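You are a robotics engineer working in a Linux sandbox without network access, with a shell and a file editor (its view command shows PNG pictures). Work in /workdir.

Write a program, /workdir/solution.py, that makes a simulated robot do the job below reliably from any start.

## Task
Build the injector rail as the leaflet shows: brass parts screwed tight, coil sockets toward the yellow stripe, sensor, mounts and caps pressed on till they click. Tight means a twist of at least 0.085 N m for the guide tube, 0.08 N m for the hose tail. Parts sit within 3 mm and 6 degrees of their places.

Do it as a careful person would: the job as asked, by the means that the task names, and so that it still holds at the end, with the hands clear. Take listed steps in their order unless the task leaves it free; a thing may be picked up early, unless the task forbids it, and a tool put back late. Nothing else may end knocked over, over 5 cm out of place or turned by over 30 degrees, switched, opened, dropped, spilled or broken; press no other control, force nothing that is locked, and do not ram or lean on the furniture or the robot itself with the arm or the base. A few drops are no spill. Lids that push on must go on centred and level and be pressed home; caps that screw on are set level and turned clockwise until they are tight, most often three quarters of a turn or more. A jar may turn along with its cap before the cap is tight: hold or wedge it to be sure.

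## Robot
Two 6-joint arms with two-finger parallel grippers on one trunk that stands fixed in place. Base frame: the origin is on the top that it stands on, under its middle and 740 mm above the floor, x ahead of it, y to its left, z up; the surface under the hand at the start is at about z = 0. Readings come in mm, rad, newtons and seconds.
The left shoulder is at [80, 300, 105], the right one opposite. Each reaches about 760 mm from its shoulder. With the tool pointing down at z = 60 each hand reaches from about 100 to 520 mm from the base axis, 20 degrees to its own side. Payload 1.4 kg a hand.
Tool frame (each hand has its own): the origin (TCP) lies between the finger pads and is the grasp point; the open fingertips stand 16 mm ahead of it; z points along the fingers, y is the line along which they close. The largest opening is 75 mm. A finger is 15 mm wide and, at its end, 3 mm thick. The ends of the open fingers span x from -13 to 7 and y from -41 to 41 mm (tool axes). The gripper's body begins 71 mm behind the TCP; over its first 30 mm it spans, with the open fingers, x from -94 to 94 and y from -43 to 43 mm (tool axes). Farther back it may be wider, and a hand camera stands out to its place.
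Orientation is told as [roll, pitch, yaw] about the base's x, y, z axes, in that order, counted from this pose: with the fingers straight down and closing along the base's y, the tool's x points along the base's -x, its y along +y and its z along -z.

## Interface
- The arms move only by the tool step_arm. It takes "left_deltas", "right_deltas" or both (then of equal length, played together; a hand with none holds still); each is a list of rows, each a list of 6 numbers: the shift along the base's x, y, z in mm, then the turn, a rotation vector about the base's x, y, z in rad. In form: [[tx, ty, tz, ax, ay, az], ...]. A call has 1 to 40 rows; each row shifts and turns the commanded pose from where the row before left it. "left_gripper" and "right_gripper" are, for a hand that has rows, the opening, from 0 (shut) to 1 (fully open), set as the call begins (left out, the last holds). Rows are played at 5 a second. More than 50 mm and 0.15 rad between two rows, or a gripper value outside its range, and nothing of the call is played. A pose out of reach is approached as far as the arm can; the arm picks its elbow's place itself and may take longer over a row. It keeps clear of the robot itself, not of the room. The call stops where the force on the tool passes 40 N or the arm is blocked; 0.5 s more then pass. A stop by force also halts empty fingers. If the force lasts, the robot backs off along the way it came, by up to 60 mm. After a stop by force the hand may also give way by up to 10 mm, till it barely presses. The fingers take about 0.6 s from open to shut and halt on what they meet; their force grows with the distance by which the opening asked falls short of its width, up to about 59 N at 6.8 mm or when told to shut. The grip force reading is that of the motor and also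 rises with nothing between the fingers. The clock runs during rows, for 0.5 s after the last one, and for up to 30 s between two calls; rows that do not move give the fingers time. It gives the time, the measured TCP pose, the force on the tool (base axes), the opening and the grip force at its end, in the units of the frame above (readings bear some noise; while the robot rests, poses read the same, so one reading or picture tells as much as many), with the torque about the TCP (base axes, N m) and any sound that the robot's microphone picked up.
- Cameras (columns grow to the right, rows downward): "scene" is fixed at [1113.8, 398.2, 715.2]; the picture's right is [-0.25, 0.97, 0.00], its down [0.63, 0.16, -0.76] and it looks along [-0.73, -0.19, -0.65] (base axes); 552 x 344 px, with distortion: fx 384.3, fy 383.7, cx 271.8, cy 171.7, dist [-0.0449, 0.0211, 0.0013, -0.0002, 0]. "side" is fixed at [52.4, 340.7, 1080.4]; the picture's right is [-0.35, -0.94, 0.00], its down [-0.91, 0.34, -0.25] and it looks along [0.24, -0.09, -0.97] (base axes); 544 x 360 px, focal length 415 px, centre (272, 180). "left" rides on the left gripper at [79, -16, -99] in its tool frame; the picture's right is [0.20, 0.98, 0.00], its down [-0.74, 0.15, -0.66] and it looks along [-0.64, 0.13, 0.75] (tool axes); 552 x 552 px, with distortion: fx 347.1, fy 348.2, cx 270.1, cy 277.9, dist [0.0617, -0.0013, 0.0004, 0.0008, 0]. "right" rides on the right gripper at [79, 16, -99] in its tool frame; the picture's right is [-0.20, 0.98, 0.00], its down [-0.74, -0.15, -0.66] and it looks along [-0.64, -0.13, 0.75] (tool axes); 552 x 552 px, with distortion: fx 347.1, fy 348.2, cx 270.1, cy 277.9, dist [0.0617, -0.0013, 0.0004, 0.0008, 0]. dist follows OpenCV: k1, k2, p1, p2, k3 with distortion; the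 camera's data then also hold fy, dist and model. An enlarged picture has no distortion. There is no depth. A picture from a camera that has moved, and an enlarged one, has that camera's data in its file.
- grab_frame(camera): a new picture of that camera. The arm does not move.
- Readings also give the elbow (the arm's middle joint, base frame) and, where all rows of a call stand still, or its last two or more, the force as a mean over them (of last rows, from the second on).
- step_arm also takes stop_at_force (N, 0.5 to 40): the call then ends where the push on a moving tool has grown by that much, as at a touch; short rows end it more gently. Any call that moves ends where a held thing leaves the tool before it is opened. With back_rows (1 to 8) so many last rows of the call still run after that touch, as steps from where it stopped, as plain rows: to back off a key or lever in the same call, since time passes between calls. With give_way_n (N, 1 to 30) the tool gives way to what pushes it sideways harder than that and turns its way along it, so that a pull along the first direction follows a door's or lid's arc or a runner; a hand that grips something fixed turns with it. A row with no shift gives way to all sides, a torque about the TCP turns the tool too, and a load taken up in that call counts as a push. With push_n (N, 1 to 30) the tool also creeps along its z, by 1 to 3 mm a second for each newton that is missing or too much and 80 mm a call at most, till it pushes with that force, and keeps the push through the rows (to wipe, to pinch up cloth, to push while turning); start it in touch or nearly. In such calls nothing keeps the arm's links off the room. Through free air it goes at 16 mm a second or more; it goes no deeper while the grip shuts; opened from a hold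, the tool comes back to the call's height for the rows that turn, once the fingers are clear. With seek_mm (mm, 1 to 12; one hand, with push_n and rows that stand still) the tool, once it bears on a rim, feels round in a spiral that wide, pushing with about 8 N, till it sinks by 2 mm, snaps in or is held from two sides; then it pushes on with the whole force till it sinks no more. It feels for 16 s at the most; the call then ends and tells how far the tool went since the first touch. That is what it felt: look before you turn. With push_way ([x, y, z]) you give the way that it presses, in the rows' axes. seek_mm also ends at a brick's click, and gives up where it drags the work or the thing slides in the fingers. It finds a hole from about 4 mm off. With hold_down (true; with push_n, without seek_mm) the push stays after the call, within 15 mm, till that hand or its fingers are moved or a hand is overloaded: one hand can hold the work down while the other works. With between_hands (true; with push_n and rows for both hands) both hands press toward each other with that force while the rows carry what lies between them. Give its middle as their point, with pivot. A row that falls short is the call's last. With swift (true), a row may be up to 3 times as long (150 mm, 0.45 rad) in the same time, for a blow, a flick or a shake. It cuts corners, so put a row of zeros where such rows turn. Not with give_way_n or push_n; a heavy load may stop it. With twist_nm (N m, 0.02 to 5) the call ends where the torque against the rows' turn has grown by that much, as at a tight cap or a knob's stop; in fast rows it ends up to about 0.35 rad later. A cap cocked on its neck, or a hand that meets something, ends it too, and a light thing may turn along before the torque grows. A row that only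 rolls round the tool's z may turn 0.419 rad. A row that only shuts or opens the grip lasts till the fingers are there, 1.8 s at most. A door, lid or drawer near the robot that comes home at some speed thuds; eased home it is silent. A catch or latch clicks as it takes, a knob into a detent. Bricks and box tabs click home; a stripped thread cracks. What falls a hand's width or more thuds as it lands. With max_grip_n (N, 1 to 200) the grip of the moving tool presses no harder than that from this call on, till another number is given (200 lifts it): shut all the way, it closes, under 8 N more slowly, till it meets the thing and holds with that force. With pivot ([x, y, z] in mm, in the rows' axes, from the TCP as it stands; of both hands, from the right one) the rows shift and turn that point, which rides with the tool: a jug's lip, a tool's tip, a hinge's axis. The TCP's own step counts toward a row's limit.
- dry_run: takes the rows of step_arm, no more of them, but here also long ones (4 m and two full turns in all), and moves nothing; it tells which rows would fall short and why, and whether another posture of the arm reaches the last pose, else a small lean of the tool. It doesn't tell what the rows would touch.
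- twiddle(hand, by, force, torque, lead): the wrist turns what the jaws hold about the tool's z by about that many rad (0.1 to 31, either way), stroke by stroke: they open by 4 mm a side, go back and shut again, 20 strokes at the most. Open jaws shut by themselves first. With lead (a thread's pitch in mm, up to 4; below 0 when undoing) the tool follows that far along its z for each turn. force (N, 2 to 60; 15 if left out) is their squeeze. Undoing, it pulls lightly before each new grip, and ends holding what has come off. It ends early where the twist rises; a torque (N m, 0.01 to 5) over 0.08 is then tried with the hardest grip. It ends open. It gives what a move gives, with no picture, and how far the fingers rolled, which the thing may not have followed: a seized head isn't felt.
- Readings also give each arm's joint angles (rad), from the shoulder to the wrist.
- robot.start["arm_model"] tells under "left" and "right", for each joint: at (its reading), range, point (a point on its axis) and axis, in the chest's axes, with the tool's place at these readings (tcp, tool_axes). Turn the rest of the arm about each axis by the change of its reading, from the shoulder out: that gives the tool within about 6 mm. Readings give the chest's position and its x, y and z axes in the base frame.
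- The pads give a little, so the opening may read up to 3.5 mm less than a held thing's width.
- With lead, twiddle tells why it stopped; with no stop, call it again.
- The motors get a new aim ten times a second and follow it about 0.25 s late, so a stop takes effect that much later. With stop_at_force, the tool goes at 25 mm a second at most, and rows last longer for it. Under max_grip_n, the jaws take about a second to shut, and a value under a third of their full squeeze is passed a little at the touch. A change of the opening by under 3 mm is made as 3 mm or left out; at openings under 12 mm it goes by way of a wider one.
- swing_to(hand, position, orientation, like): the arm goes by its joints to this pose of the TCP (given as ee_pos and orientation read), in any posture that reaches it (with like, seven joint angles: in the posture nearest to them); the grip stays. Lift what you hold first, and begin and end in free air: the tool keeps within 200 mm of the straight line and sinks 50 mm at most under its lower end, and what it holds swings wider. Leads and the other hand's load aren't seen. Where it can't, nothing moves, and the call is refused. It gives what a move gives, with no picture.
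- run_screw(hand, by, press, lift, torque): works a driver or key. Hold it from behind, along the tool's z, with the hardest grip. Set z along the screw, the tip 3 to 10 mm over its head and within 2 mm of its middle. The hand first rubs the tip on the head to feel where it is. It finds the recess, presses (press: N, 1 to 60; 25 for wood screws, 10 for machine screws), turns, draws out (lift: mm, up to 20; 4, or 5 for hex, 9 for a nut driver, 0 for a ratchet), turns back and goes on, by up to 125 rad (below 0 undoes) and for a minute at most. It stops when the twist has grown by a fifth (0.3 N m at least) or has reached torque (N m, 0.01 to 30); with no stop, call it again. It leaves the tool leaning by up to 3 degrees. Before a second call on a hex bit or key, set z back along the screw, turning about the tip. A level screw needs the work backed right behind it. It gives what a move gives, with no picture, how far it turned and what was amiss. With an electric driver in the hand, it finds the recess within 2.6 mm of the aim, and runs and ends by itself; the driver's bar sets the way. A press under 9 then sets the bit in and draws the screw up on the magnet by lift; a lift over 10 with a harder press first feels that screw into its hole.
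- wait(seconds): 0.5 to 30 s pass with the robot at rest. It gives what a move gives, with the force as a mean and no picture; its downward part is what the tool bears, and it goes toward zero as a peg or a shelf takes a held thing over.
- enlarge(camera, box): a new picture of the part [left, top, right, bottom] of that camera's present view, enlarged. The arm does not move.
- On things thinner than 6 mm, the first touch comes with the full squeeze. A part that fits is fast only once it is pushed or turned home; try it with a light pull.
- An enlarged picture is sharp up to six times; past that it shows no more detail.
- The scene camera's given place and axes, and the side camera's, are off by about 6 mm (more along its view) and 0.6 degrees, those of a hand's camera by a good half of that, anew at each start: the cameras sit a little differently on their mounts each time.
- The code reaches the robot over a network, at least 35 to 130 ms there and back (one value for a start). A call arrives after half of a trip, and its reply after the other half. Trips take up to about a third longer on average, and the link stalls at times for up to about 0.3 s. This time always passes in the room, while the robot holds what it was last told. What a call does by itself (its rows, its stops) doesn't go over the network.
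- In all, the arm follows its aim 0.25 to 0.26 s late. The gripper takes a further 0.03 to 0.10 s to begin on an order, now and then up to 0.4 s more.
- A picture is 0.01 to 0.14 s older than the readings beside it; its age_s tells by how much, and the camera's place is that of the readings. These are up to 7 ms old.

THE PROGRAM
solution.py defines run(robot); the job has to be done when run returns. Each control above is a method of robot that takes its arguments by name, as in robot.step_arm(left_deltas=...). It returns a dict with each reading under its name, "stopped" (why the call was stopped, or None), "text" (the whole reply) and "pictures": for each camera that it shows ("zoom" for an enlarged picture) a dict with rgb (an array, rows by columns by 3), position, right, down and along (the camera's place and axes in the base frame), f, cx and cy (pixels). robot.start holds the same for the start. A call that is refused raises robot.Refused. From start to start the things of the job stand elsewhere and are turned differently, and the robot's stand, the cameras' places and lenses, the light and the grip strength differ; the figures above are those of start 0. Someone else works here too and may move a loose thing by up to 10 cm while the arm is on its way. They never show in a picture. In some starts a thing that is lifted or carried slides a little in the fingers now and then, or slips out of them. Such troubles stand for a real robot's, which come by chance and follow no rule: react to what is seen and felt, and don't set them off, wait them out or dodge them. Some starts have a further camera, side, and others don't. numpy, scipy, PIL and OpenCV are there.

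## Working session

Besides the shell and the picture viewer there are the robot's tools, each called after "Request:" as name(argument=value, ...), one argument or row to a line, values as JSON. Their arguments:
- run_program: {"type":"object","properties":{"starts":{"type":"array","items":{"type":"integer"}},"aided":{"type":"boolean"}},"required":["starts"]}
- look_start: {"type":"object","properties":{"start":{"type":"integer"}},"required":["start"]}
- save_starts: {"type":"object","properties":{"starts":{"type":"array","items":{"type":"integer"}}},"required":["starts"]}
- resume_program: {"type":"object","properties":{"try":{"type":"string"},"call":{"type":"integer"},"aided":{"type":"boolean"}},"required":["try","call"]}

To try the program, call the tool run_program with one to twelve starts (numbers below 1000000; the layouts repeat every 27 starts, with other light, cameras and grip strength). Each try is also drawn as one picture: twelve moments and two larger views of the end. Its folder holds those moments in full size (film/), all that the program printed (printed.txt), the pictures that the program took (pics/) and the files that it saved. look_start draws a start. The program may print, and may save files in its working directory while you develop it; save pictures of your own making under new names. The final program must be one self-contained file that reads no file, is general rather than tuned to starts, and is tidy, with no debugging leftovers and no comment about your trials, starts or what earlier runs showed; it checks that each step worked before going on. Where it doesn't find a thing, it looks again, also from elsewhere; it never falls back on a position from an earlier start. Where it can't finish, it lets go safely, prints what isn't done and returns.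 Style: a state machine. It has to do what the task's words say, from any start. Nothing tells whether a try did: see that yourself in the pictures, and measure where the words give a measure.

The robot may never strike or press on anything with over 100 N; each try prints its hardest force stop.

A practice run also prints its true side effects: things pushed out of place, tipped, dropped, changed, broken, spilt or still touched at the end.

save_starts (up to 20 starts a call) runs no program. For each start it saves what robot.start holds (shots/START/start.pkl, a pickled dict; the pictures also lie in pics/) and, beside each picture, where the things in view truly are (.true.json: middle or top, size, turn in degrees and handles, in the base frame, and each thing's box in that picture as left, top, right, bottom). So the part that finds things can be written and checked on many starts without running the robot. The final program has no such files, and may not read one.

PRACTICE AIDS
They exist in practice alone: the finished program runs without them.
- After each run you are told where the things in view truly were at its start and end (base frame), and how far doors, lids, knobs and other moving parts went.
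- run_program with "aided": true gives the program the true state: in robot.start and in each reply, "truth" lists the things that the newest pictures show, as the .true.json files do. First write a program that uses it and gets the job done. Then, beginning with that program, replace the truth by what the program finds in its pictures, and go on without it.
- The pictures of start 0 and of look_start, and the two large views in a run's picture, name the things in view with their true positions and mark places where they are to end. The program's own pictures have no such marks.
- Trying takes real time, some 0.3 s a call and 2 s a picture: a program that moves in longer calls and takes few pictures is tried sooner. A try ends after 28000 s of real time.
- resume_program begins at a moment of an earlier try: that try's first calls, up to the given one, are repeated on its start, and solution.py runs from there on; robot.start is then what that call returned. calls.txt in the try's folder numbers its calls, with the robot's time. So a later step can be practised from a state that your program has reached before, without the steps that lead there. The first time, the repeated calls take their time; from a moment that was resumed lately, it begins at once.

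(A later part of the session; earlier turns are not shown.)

View /tmp/a.png

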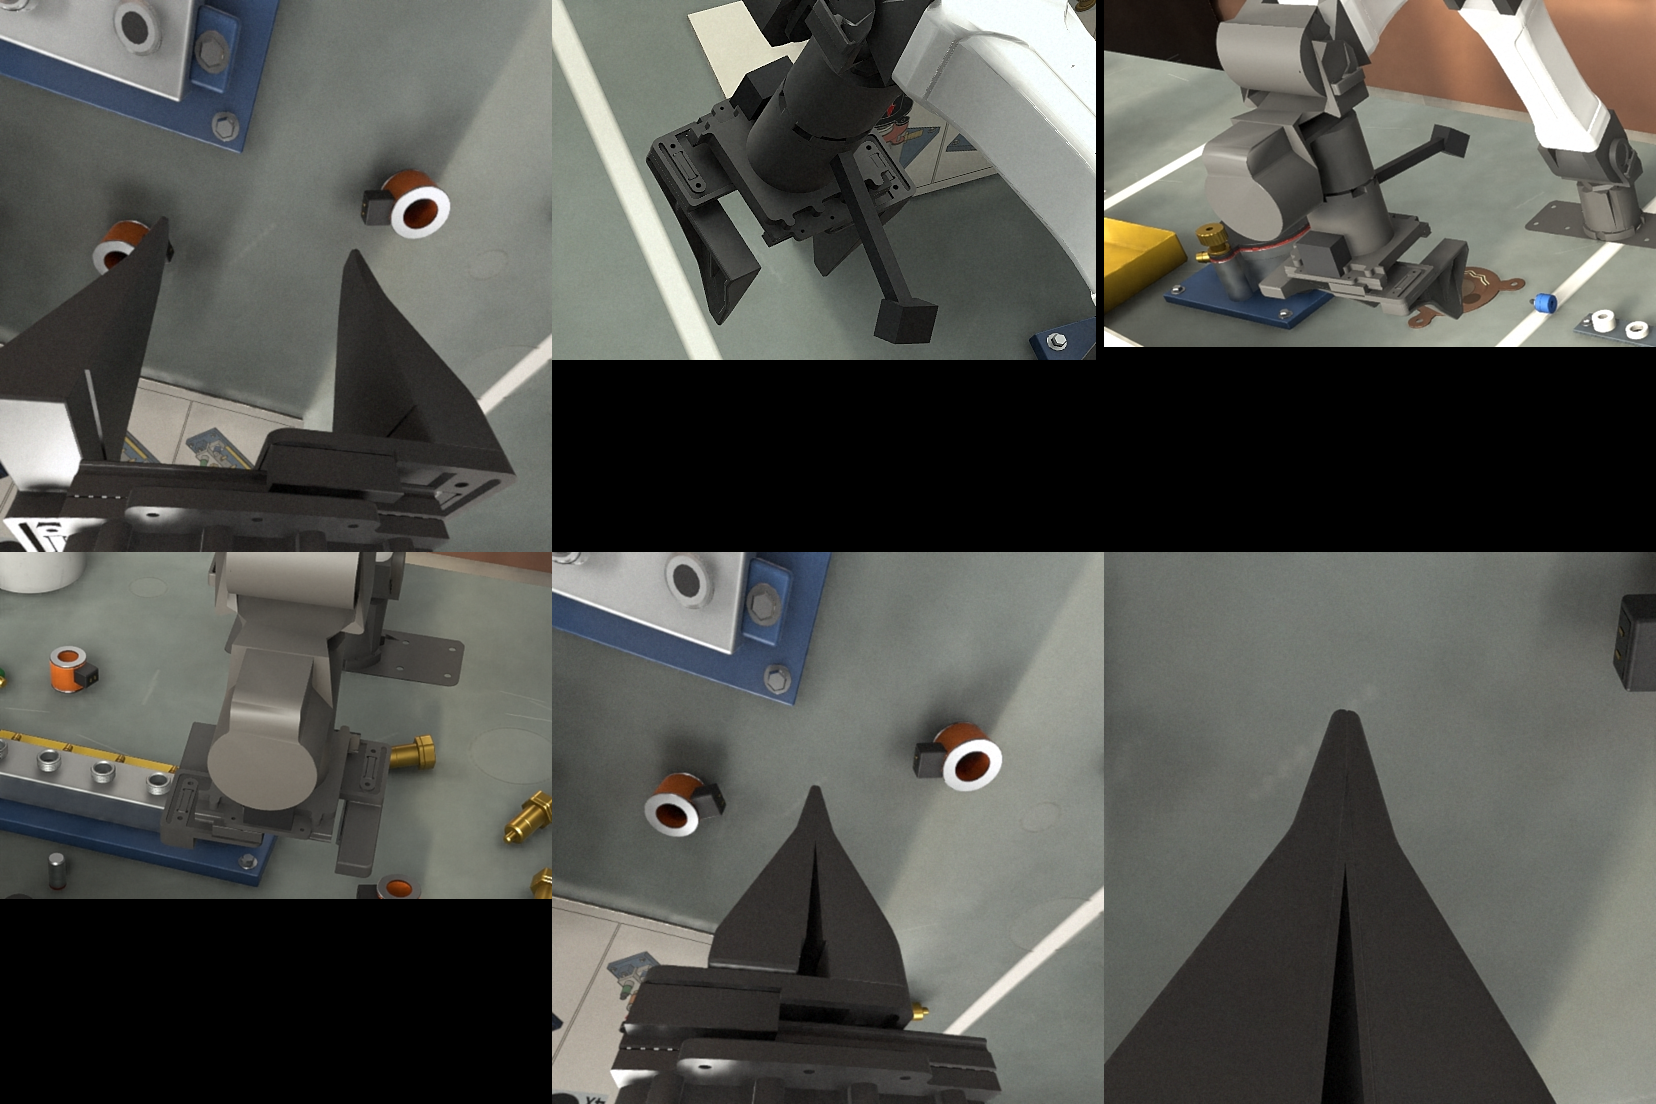

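```bash
cd /workdir; cat > solution.py <<'EOF'
import numpy as np, time
def run(robot):
    t0=time.time()
    last=[np.array(robot.start['left_ee_pos'])]
    cum=np.zeros(3); p0=last[0].copy()
    def go(d,n=1,tail=0):
        nonlocal cum
        d=np.array(list(d)+[0]*(6-len(d)),float)
        r=robot.step_arm(left_deltas=[list(d/n)]*n+[[0]*6]*tail)
        p=np.array(r['left_ee_pos']); cum=cum+d[:3]
        print(d, 'moved',(p-last[0]).round(1),'vs cum',(p-p0-cum).round(1), r['left_orientation'], r['left_contact_force'], r['left_joint angles'], r['stopped'], r['t'], round(time.time()-t0,1))
        last[0]=p
    for k in range(2):
        go([0,0,60],3); go([0,0,-60],3)
    go([0,0,80],3)
    for i in range(7): go([0,0,5])
    for i in range(8): go([0,0,-5])
    for i in range(8): go([0,0,5])
    for ax in (0,1):
        for s in (-1,1,-1):
            d=[0,0,0]; d[ax]=5*s
            for i in range(4): go(d)
    go([-60,0,0],3);go([60,0,0],3);go([0,60,0],3);go([0,-60,0],3)
    go([0,0,0,0,.3,0],3);go([0,0,0,0,-.3,0],3);go([0,0,0,.3,0,0],3);go([0,0,0,-.3,0,0],3)
    go([0,0,0,0,0,.3],3);go([0,0,0,0,0,-.3],3)
    for i in range(3): go([0,0,0])
    print(time.strftime('%X'))
EOF
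```

```text
(no output)
```

Request:
run_program(
  starts=[0,1,5,6],
)

```text
start 0: the program ran to its end; ended at 60 s after 65 calls; force stops 0; side effects: none; picture: runs/005_start0/film.png
truly, at the start (base frame, mm): plunger middle [505.0, 112.0, 13.0], turned -59.0 degrees; injector coil middle [173.0, 92.0, 14.0], turned 153.0 degrees; plunger middle [476.0, -133.0, 13.0], turned -12.0 degrees; injector coil middle [428.0, 80.0, 14.0], turned 104.0 degrees; plunger middle [406.0, 149.0, 13.0], turned 46.0 degrees; injector coil middle [379.0, 378.0, 14.0], turned 15.0 degrees; plunger middle [80.0, -22.0, 13.0], turned -127.0 degrees; injector coil middle [444.0, 235.0, 14.0], turned -154.0 degrees; guide tube middle [351.0, 483.0, 10.0], turned -8.0 degrees; coil cap middle [352.0, -183.0, 8.0], turned -120.0 degrees; guide tube middle [266.0, 465.0, 10.0], turned -32.0 degrees; coil cap middle [445.0, 134.0, 8.0], turned -98.0 degrees; guide tube middle [653.0, 457.0, 10.0], turned 97.0 degrees; coil cap middle [415.0, -12.0, 8.0], turned 142.0 degrees; guide tube middle [211.0, 366.0, 10.0], turned -71.0 degrees; coil cap middle [470.0, 6.0, 8.0], turned 173.0 degrees
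truly, at the end (base frame, mm): plunger middle [505.0, 112.0, 13.0], turned -59.0 degrees; injector coil middle [173.0, 92.0, 14.0], turned 153.0 degrees; plunger middle [476.0, -133.0, 13.0], turned -12.0 degrees; injector coil middle [428.0, 80.0, 14.0], turned 104.0 degrees; plunger middle [406.0, 149.0, 13.0], turned 46.0 degrees; injector coil middle [379.0, 378.0, 14.0], turned 15.0 degrees; plunger middle [80.0, -22.0, 13.0], turned -127.0 degrees; injector coil middle [444.0, 235.0, 14.0], turned -154.0 degrees; guide tube middle [351.0, 483.0, 10.0], turned -8.0 degrees; coil cap middle [352.0, -183.0, 8.0], turned -120.0 degrees; guide tube middle [266.0, 465.0, 10.0], turned -32.0 degrees; coil cap middle [445.0, 134.0, 8.0], turned -98.0 degrees; guide tube middle [653.0, 457.0, 10.0], turned 97.0 degrees; coil cap middle [415.0, -12.0, 8.0], turned 142.0 degrees; guide tube middle [211.0, 366.0, 10.0], turned -71.0 degrees; coil cap middle [470.0, 6.0, 8.0], turned 173.0 degrees
] vs cum [ -6.    0.4 -65.4] [-0.007, -0.003, -0.002] [-5.6, 1.8, -2.8] [0.063, 0.339, 0.0, 1.297, 1.503, 1.564, 0.061] None 45.8 53.9
[-60.   0.   0.   0.   0.   0.] moved [-60.6  -1.3   0.8] vs cum [ -6.6  -0.9 -64.6] [-0.007, -0.003, -0.002] [5.6, 0.1, 3.8] [0.079, 0.096, 0.0, 1.59, 1.452, 1.564, 0.077] None 47.0 55.5
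[60.  0.  0.  0.  0.  0.] moved [61.  -0.3 -1.7] vs cum [ -5.6  -1.2 -66.3] [-0.009, -0.017, -0.002] [-4.8, -0.2, -3.7] [0.066, 0.325, 0.0, 1.314, 1.484, 1.564, 0.065] None 48.3 56.8
[ 0. 60.  0.  0.  0.  0.] moved [ 0.9 59.8  2.5] vs cum [ -4.7  -1.4 -63.8] [-0.004, -0.014, -0.002] [-5.1, -2.4, -4.3] [-0.099, 0.339, 0.0, 1.286, 1.503, 1.566, -0.101] None 49.5 57.8
[  0. -60.   0.   0.   0.   0.] moved [ -1.1 -58.2  -2.1] vs cum [ -5.8   0.4 -65.9] [-0.007, -0.005, -0.002] [1.5, 0.1, 0.4] [0.063, 0.339, 0.0, 1.297, 1.501, 1.564, 0.061] None 50.8 58.9
[0.  0.  0.  0.  0.3 0. ] moved [ 2.3 -0.5  1.5] vs cum [ -3.5  -0.1 -64.4] [-0.007, -0.005, -0.002] [-2.4, 0.0, -1.2] [0.063, 0.349, 0.0, 1.278, 1.51, 1.564, 0.061] None 51.6 59.6
[ 0.   0.   0.   0.  -0.3  0. ] moved [-1.7 -0.3 -1.8] vs cum [ -5.2  -0.4 -66.2] [-0.007, -0.277, -0.002] [4.2, 0.2, 2.9] [0.073, 0.077, 0.0, 1.606, 1.182, 1.583, 0.068] None 52.9 60.6
[0.  0.  0.  0.3 0.  0. ] moved [-0.6 -0.2  1.6] vs cum [ -5.8  -0.6 -64.6] [0.299, -0.274, -0.087] [0.7, 1.9, 2.2] [0.234, 0.108, 0.0, 1.59, 1.215, 1.906, 0.148] None 54.2 62.7
[ 0.   0.   0.  -0.3  0.   0. ] moved [ 0.6 -0.2 -1.7] vs cum [ -5.2  -0.8 -66.3] [-0.002, -0.281, -0.007] [4.2, -0.8, 2.5] [0.079, 0.073, 0.0, 1.609, 1.178, 1.588, 0.068] None 55.4 63.8
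[0.  0.  0.  0.  0.  0.3] moved [ 0.  -0.9  0. ] vs cum [ -5.2  -1.7 -66.3] [-0.012, -0.283, 0.293] [-1.2, -0.6, -1.0] [0.079, 0.075, 0.0, 1.607, 1.19, 1.662, 0.358] None 56.7 64.8
[ 0.   0.   0.   0.   0.  -0.3] moved [-0.2  1.8  0.5] vs cum [ -5.4   0.1 -65.8] [-0.002, -0.278, 0.004] [-3.6, -1.6, -1.6] [0.075, 0.075, 0.0, 1.607, 1.182, 1.59, 0.077] None 57.9 66.0
[0. 0. 0. 0. 0. 0.] moved [-0.2 -0.9  0.1] vs cum [ -5.6  -0.8 -65.7] [-0.005, -0.277, 0.002] [-0.4, 0.8, -0.3] [0.075, 0.075, 0.0, 1.607, 1.182, 1.587, 0.075] None 58.8 67.3
[0. 0. 0. 0. 0. 0.] moved [0. 0. 0.] vs cum [ -5.6  -0.8 -65.7] [-0.005, -0.277, 0.002] [-0.3, -0.1, 0.4] [0.075, 0.075, 0.0, 1.607, 1.182, 1.587, 0.075] None 59.6 68.6
[0. 0. 0. 0. 0. 0.] moved [0. 0. 0.] vs cum [ -5.6  -0.8 -65.7] [-0.005, -0.277, 0.002] [0.6, 0.2, 0.0] [0.075, 0.075, 0.0, 1.607, 1.182, 1.587, 0.075] None 60.4 69.3
11:53:06

start 1: the program ran to its end; ended at 59 s after 65 calls; force stops 0; side effects: none; picture: runs/005_start1/film.png
truly, at the start (base frame, mm): plunger middle [459.0, -10.0, 13.0], turned 83.0 degrees; injector coil middle [261.0, 387.0, 14.0], turned -173.0 degrees; plunger middle [427.0, -61.0, 13.0], turned 145.0 degrees; injector coil middle [443.0, 379.0, 14.0], turned 165.0 degrees; plunger middle [183.0, 239.0, 13.0], turned 2.0 degrees; injector coil middle [521.0, 487.0, 14.0], turned -61.0 degrees; plunger middle [170.0, -39.0, 13.0], turned 123.0 degrees; injector coil middle [410.0, 600.0, 14.0], turned 116.0 degrees; guide tube middle [434.0, 323.0, 10.0], turned -85.0 degrees; coil cap middle [488.0, 366.0, 8.0], turned -161.0 degrees; guide tube middle [232.0, 489.0, 10.0], turned -28.0 degrees; coil cap middle [619.0, 84.0, 8.0], turned -147.0 degrees; guide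 tube middle [540.0, 611.0, 10.0], turned 98.0 degrees; coil cap middle [474.0, 167.0, 8.0], turned 88.0 degrees; guide tube middle [204.0, 685.0, 10.0], turned 85.0 degrees; coil cap middle [521.0, 219.0, 8.0], turned -68.0 degrees
truly, at the end (base frame, mm): plunger middle [459.0, -10.0, 13.0], turned 83.0 degrees; injector coil middle [261.0, 387.0, 14.0], turned -173.0 degrees; plunger middle [427.0, -61.0, 13.0], turned 145.0 degrees; injector coil middle [443.0, 379.0, 14.0], turned 165.0 degrees; plunger middle [183.0, 239.0, 13.0], turned 2.0 degrees; injector coil middle [521.0, 487.0, 14.0], turned -61.0 degrees; plunger middle [170.0, -39.0, 13.0], turned 123.0 degrees; injector coil middle [410.0, 600.0, 14.0], turned 116.0 degrees; guide tube middle [434.0, 323.0, 10.0], turned -85.0 degrees; coil cap middle [488.0, 366.0, 8.0], turned -161.0 degrees; guide tube middle [232.0, 489.0, 10.0], turned -28.0 degrees; coil cap middle [619.0, 84.0, 8.0], turned -147.0 degrees; guide tube middle [540.0, 611.0, 10.0], turned 98.0 degrees; coil cap middle [474.0, 167.0, 8.0], turned 88.0 degrees; guide tube middle [204.0, 685.0, 10.0], turned 85.0 degrees; coil cap middle [521.0, 219.0, 8.0], turned -68.0 degrees
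0.] moved [ 0.5 -6.   0.9] vs cum [ -5.5   1.  -70.5] [-0.005, -0.007, -0.001] [1.7, 0.1, 0.4] [0.061, 0.328, 0.0, 1.309, 1.496, 1.566, 0.059] None 44.3 43.6
[-60.   0.   0.   0.   0.   0.] moved [-59.5   1.4  -1. ] vs cum [ -5.    2.4 -71.5] [-0.005, -0.004, 0.0] [5.6, 0.5, 2.9] [0.068, 0.094, 0.0, 1.6, 1.445, 1.566, 0.068] None 45.5 45.2
[60.  0.  0.  0.  0.  0.] moved [58.5 -1.6  1.7] vs cum [ -6.5   0.8 -69.8] [-0.007, -0.012, 0.004] [-6.4, -0.7, -2.9] [0.061, 0.319, 0.0, 1.316, 1.492, 1.566, 0.063] None 46.7 46.9
[ 0. 60.  0.  0.  0.  0.] moved [ 0.8 59.4 -0.4] vs cum [ -5.7   0.2 -70.2] [-0.002, -0.012, 0.003] [4.5, 0.5, 1.6] [-0.106, 0.33, 0.0, 1.304, 1.496, 1.567, -0.101] None 47.9 48.5
[  0. -60.   0.   0.   0.   0.] moved [  0.5 -59.6   0. ] vs cum [ -5.2   0.6 -70.2] [-0.005, -0.009, -0.002] [6.7, 0.8, 3.6] [0.063, 0.33, 0.0, 1.306, 1.497, 1.566, 0.061] None 49.1 50.1
[0.  0.  0.  0.  0.3 0. ] moved [-1.5  0.1  0.2] vs cum [ -6.7   0.7 -70. ] [-0.005, 0.021, 0.0] [-1.9, -0.3, -2.2] [0.061, 0.353, 0.0, 1.279, 1.531, 1.564, 0.059] None 49.9 51.1
[ 0.   0.   0.   0.  -0.3  0. ] moved [ 1.8  0.  -1. ] vs cum [ -4.9   0.7 -71. ] [-0.007, -0.272, -0.002] [3.7, 0.1, 3.4] [0.07, 0.075, 0.0, 1.606, 1.187, 1.583, 0.066] None 51.1 52.6
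[0.  0.  0.  0.3 0.  0. ] moved [-1.3 -0.1  0.4] vs cum [ -6.2   0.6 -70.6] [0.302, -0.267, -0.084] [-5.3, 4.1, -3.4] [0.232, 0.106, 0.0, 1.597, 1.218, 1.909, 0.152] None 52.5 54.4
[ 0.   0.   0.  -0.3  0.   0. ] moved [ 0.1 -0.6 -1.2] vs cum [ -6.1   0.  -71.8] [-0.002, -0.272, 0.007] [-0.8, 0.3, 0.4] [0.075, 0.072, 0.0, 1.614, 1.185, 1.592, 0.079] None 53.7 56.0
[0.  0.  0.  0.  0.  0.3] moved [0.2 0.  0.5] vs cum [ -5.9   0.  -71.3] [-0.005, -0.279, 0.298] [5.0, 0.3, 2.3] [0.077, 0.07, 0.0, 1.613, 1.196, 1.667, 0.361] None 54.9 57.2
[ 0.   0.   0.   0.   0.  -0.3] moved [-0.2  1.1 -0.2] vs cum [ -6.1   1.1 -71.5] [-0.003, -0.272, 0.007] [5.4, -1.5, 2.9] [0.07, 0.07, 0.0, 1.613, 1.185, 1.588, 0.075] None 56.1 58.4
[0. 0. 0. 0. 0. 0.] moved [ 0.8 -0.2 -0.3] vs cum [ -5.3   0.9 -71.8] [-0.005, -0.274, 0.007] [1.4, -1.0, 2.0] [0.072, 0.072, 0.0, 1.614, 1.182, 1.587, 0.075] None 56.9 59.1
[0. 0. 0. 0. 0. 0.] moved [0. 0. 0.] vs cum [ -5.3   0.9 -71.8] [-0.005, -0.274, 0.007] [1.7, -1.1, 1.2] [0.072, 0.072, 0.0, 1.614, 1.182, 1.587, 0.075] None 57.7 60.1
[0. 0. 0. 0. 0. 0.] moved [0. 0. 0.] vs cum [ -5.3   0.9 -71.8] [-0.005, -0.274, 0.007] [1.0, 0.1, 0.5] [0.072, 0.072, 0.0, 1.614, 1.182, 1.587, 0.075] None 58.5 60.9
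11:52:59

start 5: the program ran to its end; ended at 60 s after 65 calls; force stops 0; side effects: none; picture: runs/005_start5/film.png
truly, at the start (base frame, mm): plunger middle [142.0, 526.0, 13.0], turned -116.0 degrees; injector coil middle [395.0, 691.0, 14.0], turned 116.0 degrees; plunger middle [497.0, 433.0, 13.0], turned 126.0 degrees; injector coil middle [277.0, 679.0, 14.0], turned -146.0 degrees; plunger middle [406.0, 82.0, 13.0], turned 76.0 degrees; injector coil middle [307.0, 773.0, 14.0], turned -97.0 degrees; plunger middle [456.0, 302.0, 13.0], turned -43.0 degrees; injector coil middle [474.0, 818.0, 14.0], turned -144.0 degrees; guide tube middle [136.0, 581.0, 10.0], turned -123.0 degrees; coil cap middle [447.0, 145.0, 8.0], turned 171.0 degrees; guide tube middle [27.0, 649.0, 10.0], turned 162.0 degrees; coil cap middle [429.0, 209.0, 8.0], turned 131.0 degrees; guide tube middle [547.0, 675.0, 10.0], turned 8.0 degrees; coil cap middle [500.0, 379.0, 8.0], turned 56.0 degrees; guide tube middle [376.0, 560.0, 10.0], turned -126.0 degrees; coil cap middle [160.0, 169.0, 8.0], turned 159.0 degrees
truly, at the end (base frame, mm): plunger middle [142.0, 526.0, 13.0], turned -116.0 degrees; injector coil middle [395.0, 691.0, 14.0], turned 116.0 degrees; plunger middle [497.0, 433.0, 13.0], turned 126.0 degrees; injector coil middle [277.0, 679.0, 14.0], turned -146.0 degrees; plunger middle [406.0, 82.0, 13.0], turned 76.0 degrees; injector coil middle [307.0, 773.0, 14.0], turned -97.0 degrees; plunger middle [456.0, 302.0, 13.0], turned -43.0 degrees; injector coil middle [474.0, 818.0, 14.0], turned -144.0 degrees; guide tube middle [136.0, 581.0, 10.0], turned -123.0 degrees; coil cap middle [447.0, 145.0, 8.0], turned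 171.0 degrees; guide tube middle [27.0, 649.0, 10.0], turned 162.0 degrees; coil cap middle [429.0, 209.0, 8.0], turned 131.0 degrees; guide tube middle [547.0, 675.0, 10.0], turned 8.0 degrees; coil cap middle [500.0, 379.0, 8.0], turned 56.0 degrees; guide tube middle [376.0, 560.0, 10.0], turned -126.0 degrees; coil cap middle [160.0, 169.0, 8.0], turned 159.0 degrees
0.3 -4.3 -0.1] vs cum [ -6.7   1.8 -67.6] [-0.009, -0.005, -0.002] [0.1, 0.6, 0.4] [0.059, 0.325, 0.0, 1.314, 1.496, 1.564, 0.058] None 45.6 51.2
[-60.   0.   0.   0.   0.   0.] moved [-57.9   0.3   1.2] vs cum [ -4.6   2.1 -66.4] [-0.009, -0.007, -0.002] [4.3, 0.0, 2.4] [0.07, 0.093, 0.0, 1.593, 1.447, 1.564, 0.068] None 46.8 52.3
[60.  0.  0.  0.  0.  0.] moved [58.5 -2.7  0.6] vs cum [ -6.1  -0.6 -65.8] [-0.009, -0.014, 0.002] [-7.5, -0.2, -5.4] [0.065, 0.321, 0.0, 1.312, 1.492, 1.564, 0.065] None 48.1 53.5
[ 0. 60.  0.  0.  0.  0.] moved [-0.7 60.3  0.2] vs cum [ -6.8  -0.3 -65.6] [-0.005, -0.016, 0.0] [-7.9, -1.5, -3.9] [-0.105, 0.323, 0.0, 1.307, 1.496, 1.564, -0.103] None 49.3 54.6
[  0. -60.   0.   0.   0.   0.] moved [  1.  -59.7   0.1] vs cum [ -5.8   0.  -65.5] [-0.009, -0.014, -0.002] [-3.1, 0.1, -2.2] [0.063, 0.323, 0.0, 1.307, 1.497, 1.564, 0.061] None 50.5 55.6
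[0.  0.  0.  0.  0.3 0. ] moved [-0.8  1.1 -1.4] vs cum [ -6.6   1.1 -66.9] [-0.009, 0.021, 0.002] [-8.7, 0.1, -4.9] [0.059, 0.354, 0.0, 1.279, 1.531, 1.562, 0.059] None 51.4 56.3
[ 0.   0.   0.   0.  -0.3  0. ] moved [ 1.3 -1.3 -0.5] vs cum [ -5.3  -0.2 -67.4] [-0.012, -0.272, -0.002] [6.8, 1.5, 3.5] [0.072, 0.075, 0.0, 1.607, 1.189, 1.578, 0.068] None 52.6 57.4
[0.  0.  0.  0.3 0.  0. ] moved [-1.3  0.8  0. ] vs cum [ -6.6   0.6 -67.4] [0.298, -0.269, -0.087] [-1.2, 0.6, -0.7] [0.23, 0.103, 0.0, 1.6, 1.216, 1.904, 0.147] None 53.8 59.3
[ 0.   0.   0.  -0.3  0.   0. ] moved [ 1.1 -1.2 -1.7] vs cum [ -5.5  -0.6 -69.1] [0.0, -0.269, 0.002] [-1.0, -1.2, -1.5] [0.079, 0.077, 0.0, 1.611, 1.187, 1.592, 0.077] None 55.0 60.9
[0.  0.  0.  0.  0.  0.3] moved [0.  0.9 0.1] vs cum [ -5.5   0.3 -69. ] [-0.01, -0.274, 0.292] [-2.5, -0.8, -2.1] [0.072, 0.073, 0.0, 1.613, 1.196, 1.656, 0.351] None 56.3 62.5
[ 0.   0.   0.   0.   0.  -0.3] moved [-1.4  0.4  0.5] vs cum [ -6.9   0.7 -68.5] [-0.002, -0.269, 0.002] [0.3, -1.0, -0.6] [0.073, 0.072, 0.0, 1.613, 1.189, 1.588, 0.073] None 57.5 63.5
[0. 0. 0. 0. 0. 0.] moved [0.1 0.2 0. ] vs cum [ -6.8   0.9 -68.5] [-0.002, -0.269, 0.002] [-1.0, 0.2, -0.2] [0.073, 0.072, 0.0, 1.613, 1.189, 1.59, 0.073] None 58.3 64.3
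[0. 0. 0. 0. 0. 0.] moved [0. 0. 0.] vs cum [ -6.8   0.9 -68.5] [-0.002, -0.269, 0.002] [-0.8, -1.0, -0.8] [0.073, 0.072, 0.0, 1.613, 1.189, 1.59, 0.073] None 59.1 65.2
[0. 0. 0. 0. 0. 0.] moved [0. 0. 0.] vs cum [ -6.8   0.9 -68.5] [-0.002, -0.269, 0.002] [0.7, -0.3, -0.6] [0.073, 0.072, 0.0, 1.613, 1.189, 1.59, 0.073] None 60.0 65.8
11:53:01

start 6: the program ran to its end; ended at 55 s after 65 calls; force stops 0; side effects: none; picture: runs/005_start6/film.png
truly, at the start (base frame, mm): plunger middle [515.0, -82.0, 13.0], turned -106.0 degrees; injector coil middle [229.0, 228.0, 14.0], turned -175.0 degrees; plunger middle [541.0, 148.0, 13.0], turned 31.0 degrees; injector coil middle [510.0, 334.0, 14.0], turned 72.0 degrees; plunger middle [389.0, 29.0, 13.0], turned -19.0 degrees; injector coil middle [452.0, 203.0, 14.0], turned -30.0 degrees; plunger middle [533.0, 68.0, 13.0], turned -161.0 degrees; injector coil middle [427.0, 546.0, 14.0], turned -113.0 degrees; guide tube middle [394.0, 619.0, 10.0], turned 64.0 degrees; coil cap middle [177.0, 97.0, 8.0], turned 177.0 degrees; guide tube middle [635.0, 578.0, 10.0], turned -89.0 degrees; coil cap middle [390.0, -35.0, 8.0], turned -37.0 degrees; guide tube middle [236.0, 343.0, 10.0], turned -139.0 degrees; coil cap middle [254.0, 154.0, 8.0], turned -117.0 degrees; guide tube middle [414.0, 450.0, 10.0], turned 152.0 degrees; coil cap middle [457.0, -131.0, 8.0], turned 82.0 degrees
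truly, at the end (base frame, mm): plunger middle [515.0, -82.0, 13.0], turned -106.0 degrees; injector coil middle [229.0, 228.0, 14.0], turned -175.0 degrees; plunger middle [541.0, 148.0, 13.0], turned 31.0 degrees; injector coil middle [510.0, 334.0, 14.0], turned 72.0 degrees; plunger middle [389.0, 29.0, 13.0], turned -19.0 degrees; injector coil middle [452.0, 203.0, 14.0], turned -30.0 degrees; plunger middle [533.0, 68.0, 13.0], turned -161.0 degrees; injector coil middle [427.0, 546.0, 14.0], turned -113.0 degrees; guide tube middle [394.0, 619.0, 10.0], turned 64.0 degrees; coil cap middle [177.0, 97.0, 8.0], turned 177.0 degrees; guide tube middle [635.0, 578.0, 10.0], turned -89.0 degrees; coil cap middle [390.0, -35.0, 8.0], turned -37.0 degrees; guide tube middle [236.0, 343.0, 10.0], turned -139.0 degrees; coil cap middle [254.0, 154.0, 8.0], turned -117.0 degrees; guide tube middle [414.0, 450.0, 10.0], turned 152.0 degrees; coil cap middle [457.0, -131.0, 8.0], turned 82.0 degrees
ved [ 0.9 -6.   1.1] vs cum [ -6.7  -0.2 -66.7] [-0.003, -0.014, -0.002] [-2.5, 1.2, -1.4] [0.063, 0.323, 0.0, 1.309, 1.494, 1.567, 0.063] None 41.7 44.7
[-60.   0.   0.   0.   0.   0.] moved [-59.3   0.4  -0.2] vs cum [ -6.    0.2 -66.9] [-0.003, -0.007, -0.002] [5.7, 0.1, 3.3] [0.075, 0.093, 0.0, 1.593, 1.449, 1.567, 0.075] None 42.9 45.5
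[60.  0.  0.  0.  0.  0.] moved [60.9 -1.9  1.7] vs cum [ -5.1  -1.7 -65.2] [-0.005, -0.019, 0.002] [-7.3, -0.3, -3.7] [0.066, 0.326, 0.0, 1.299, 1.497, 1.567, 0.068] None 44.0 46.4
[ 0. 60.  0.  0.  0.  0.] moved [-1.7 62.3  0.1] vs cum [ -6.8   0.6 -65.1] [0.002, -0.016, 0.002] [-6.3, -1.7, -4.5] [-0.106, 0.328, 0.0, 1.297, 1.501, 1.571, -0.105] None 45.2 47.9
[  0. -60.   0.   0.   0.   0.] moved [ -0.9 -59.3  -1.8] vs cum [ -7.7   1.3 -66.9] [-0.004, -0.007, -0.002] [-6.3, 1.1, -3.7] [0.059, 0.326, 0.0, 1.307, 1.501, 1.567, 0.059] None 46.5 49.0
[0.  0.  0.  0.  0.3 0. ] moved [0.8 0.7 1.3] vs cum [ -6.9   2.  -65.6] [-0.004, 0.009, 0.0] [-0.6, -0.3, 0.7] [0.058, 0.346, 0.0, 1.278, 1.525, 1.567, 0.058] None 47.2 49.6
[ 0.   0.   0.   0.  -0.3  0. ] moved [ 1.  -1.2 -1.2] vs cum [ -5.9   0.8 -66.8] [-0.005, -0.277, 0.003] [-0.9, -0.5, -0.8] [0.068, 0.072, 0.0, 1.606, 1.187, 1.585, 0.07] None 48.4 50.5
[0.  0.  0.  0.3 0.  0. ] moved [-0.2 -2.1  0.1] vs cum [ -6.1  -1.3 -66.7] [0.305, -0.278, -0.087] [-1.7, 0.1, 0.1] [0.236, 0.103, 0.0, 1.597, 1.213, 1.913, 0.152] None 49.5 51.5
[ 0.   0.   0.  -0.3  0.   0. ] moved [-0.7  0.4 -2. ] vs cum [ -6.8  -0.9 -68.7] [0.0, -0.279, 0.0] [3.3, -1.1, 2.7] [0.077, 0.066, 0.0, 1.618, 1.178, 1.592, 0.075] None 50.7 52.7
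[0.  0.  0.  0.  0.  0.3] moved [ 0.  -0.1  0.7] vs cum [ -6.8  -1.  -68. ] [-0.007, -0.281, 0.295] [-1.1, 0.6, -0.9] [0.079, 0.068, 0.0, 1.613, 1.196, 1.667, 0.36] None 51.8 54.2
[ 0.   0.   0.   0.   0.  -0.3] moved [ 0.2  0.9 -0.3] vs cum [ -6.6  -0.1 -68.3] [-0.002, -0.279, 0.002] [-4.3, -0.8, -3.1] [0.075, 0.066, 0.0, 1.618, 1.178, 1.592, 0.073] None 53.0 55.7
[0. 0. 0. 0. 0. 0.] moved [-0.1 -0.2  0.1] vs cum [ -6.7  -0.3 -68.2] [0.0, -0.281, 0.0] [-1.0, -0.1, -0.3] [0.075, 0.066, 0.0, 1.618, 1.178, 1.592, 0.073] None 53.7 56.7
[0. 0. 0. 0. 0. 0.] moved [0. 0. 0.] vs cum [ -6.7  -0.3 -68.2] [0.0, -0.281, 0.0] [-0.5, -0.3, -0.9] [0.075, 0.066, 0.0, 1.618, 1.178, 1.592, 0.073] None 54.5 57.6
[0. 0. 0. 0. 0. 0.] moved [0. 0. 0.] vs cum [ -6.7  -0.3 -68.2] [0.0, -0.281, 0.0] [-0.5, -0.2, -0.2] [0.075, 0.066, 0.0, 1.618, 1.178, 1.592, 0.073] None 55.2 58.6
11:52:53
```

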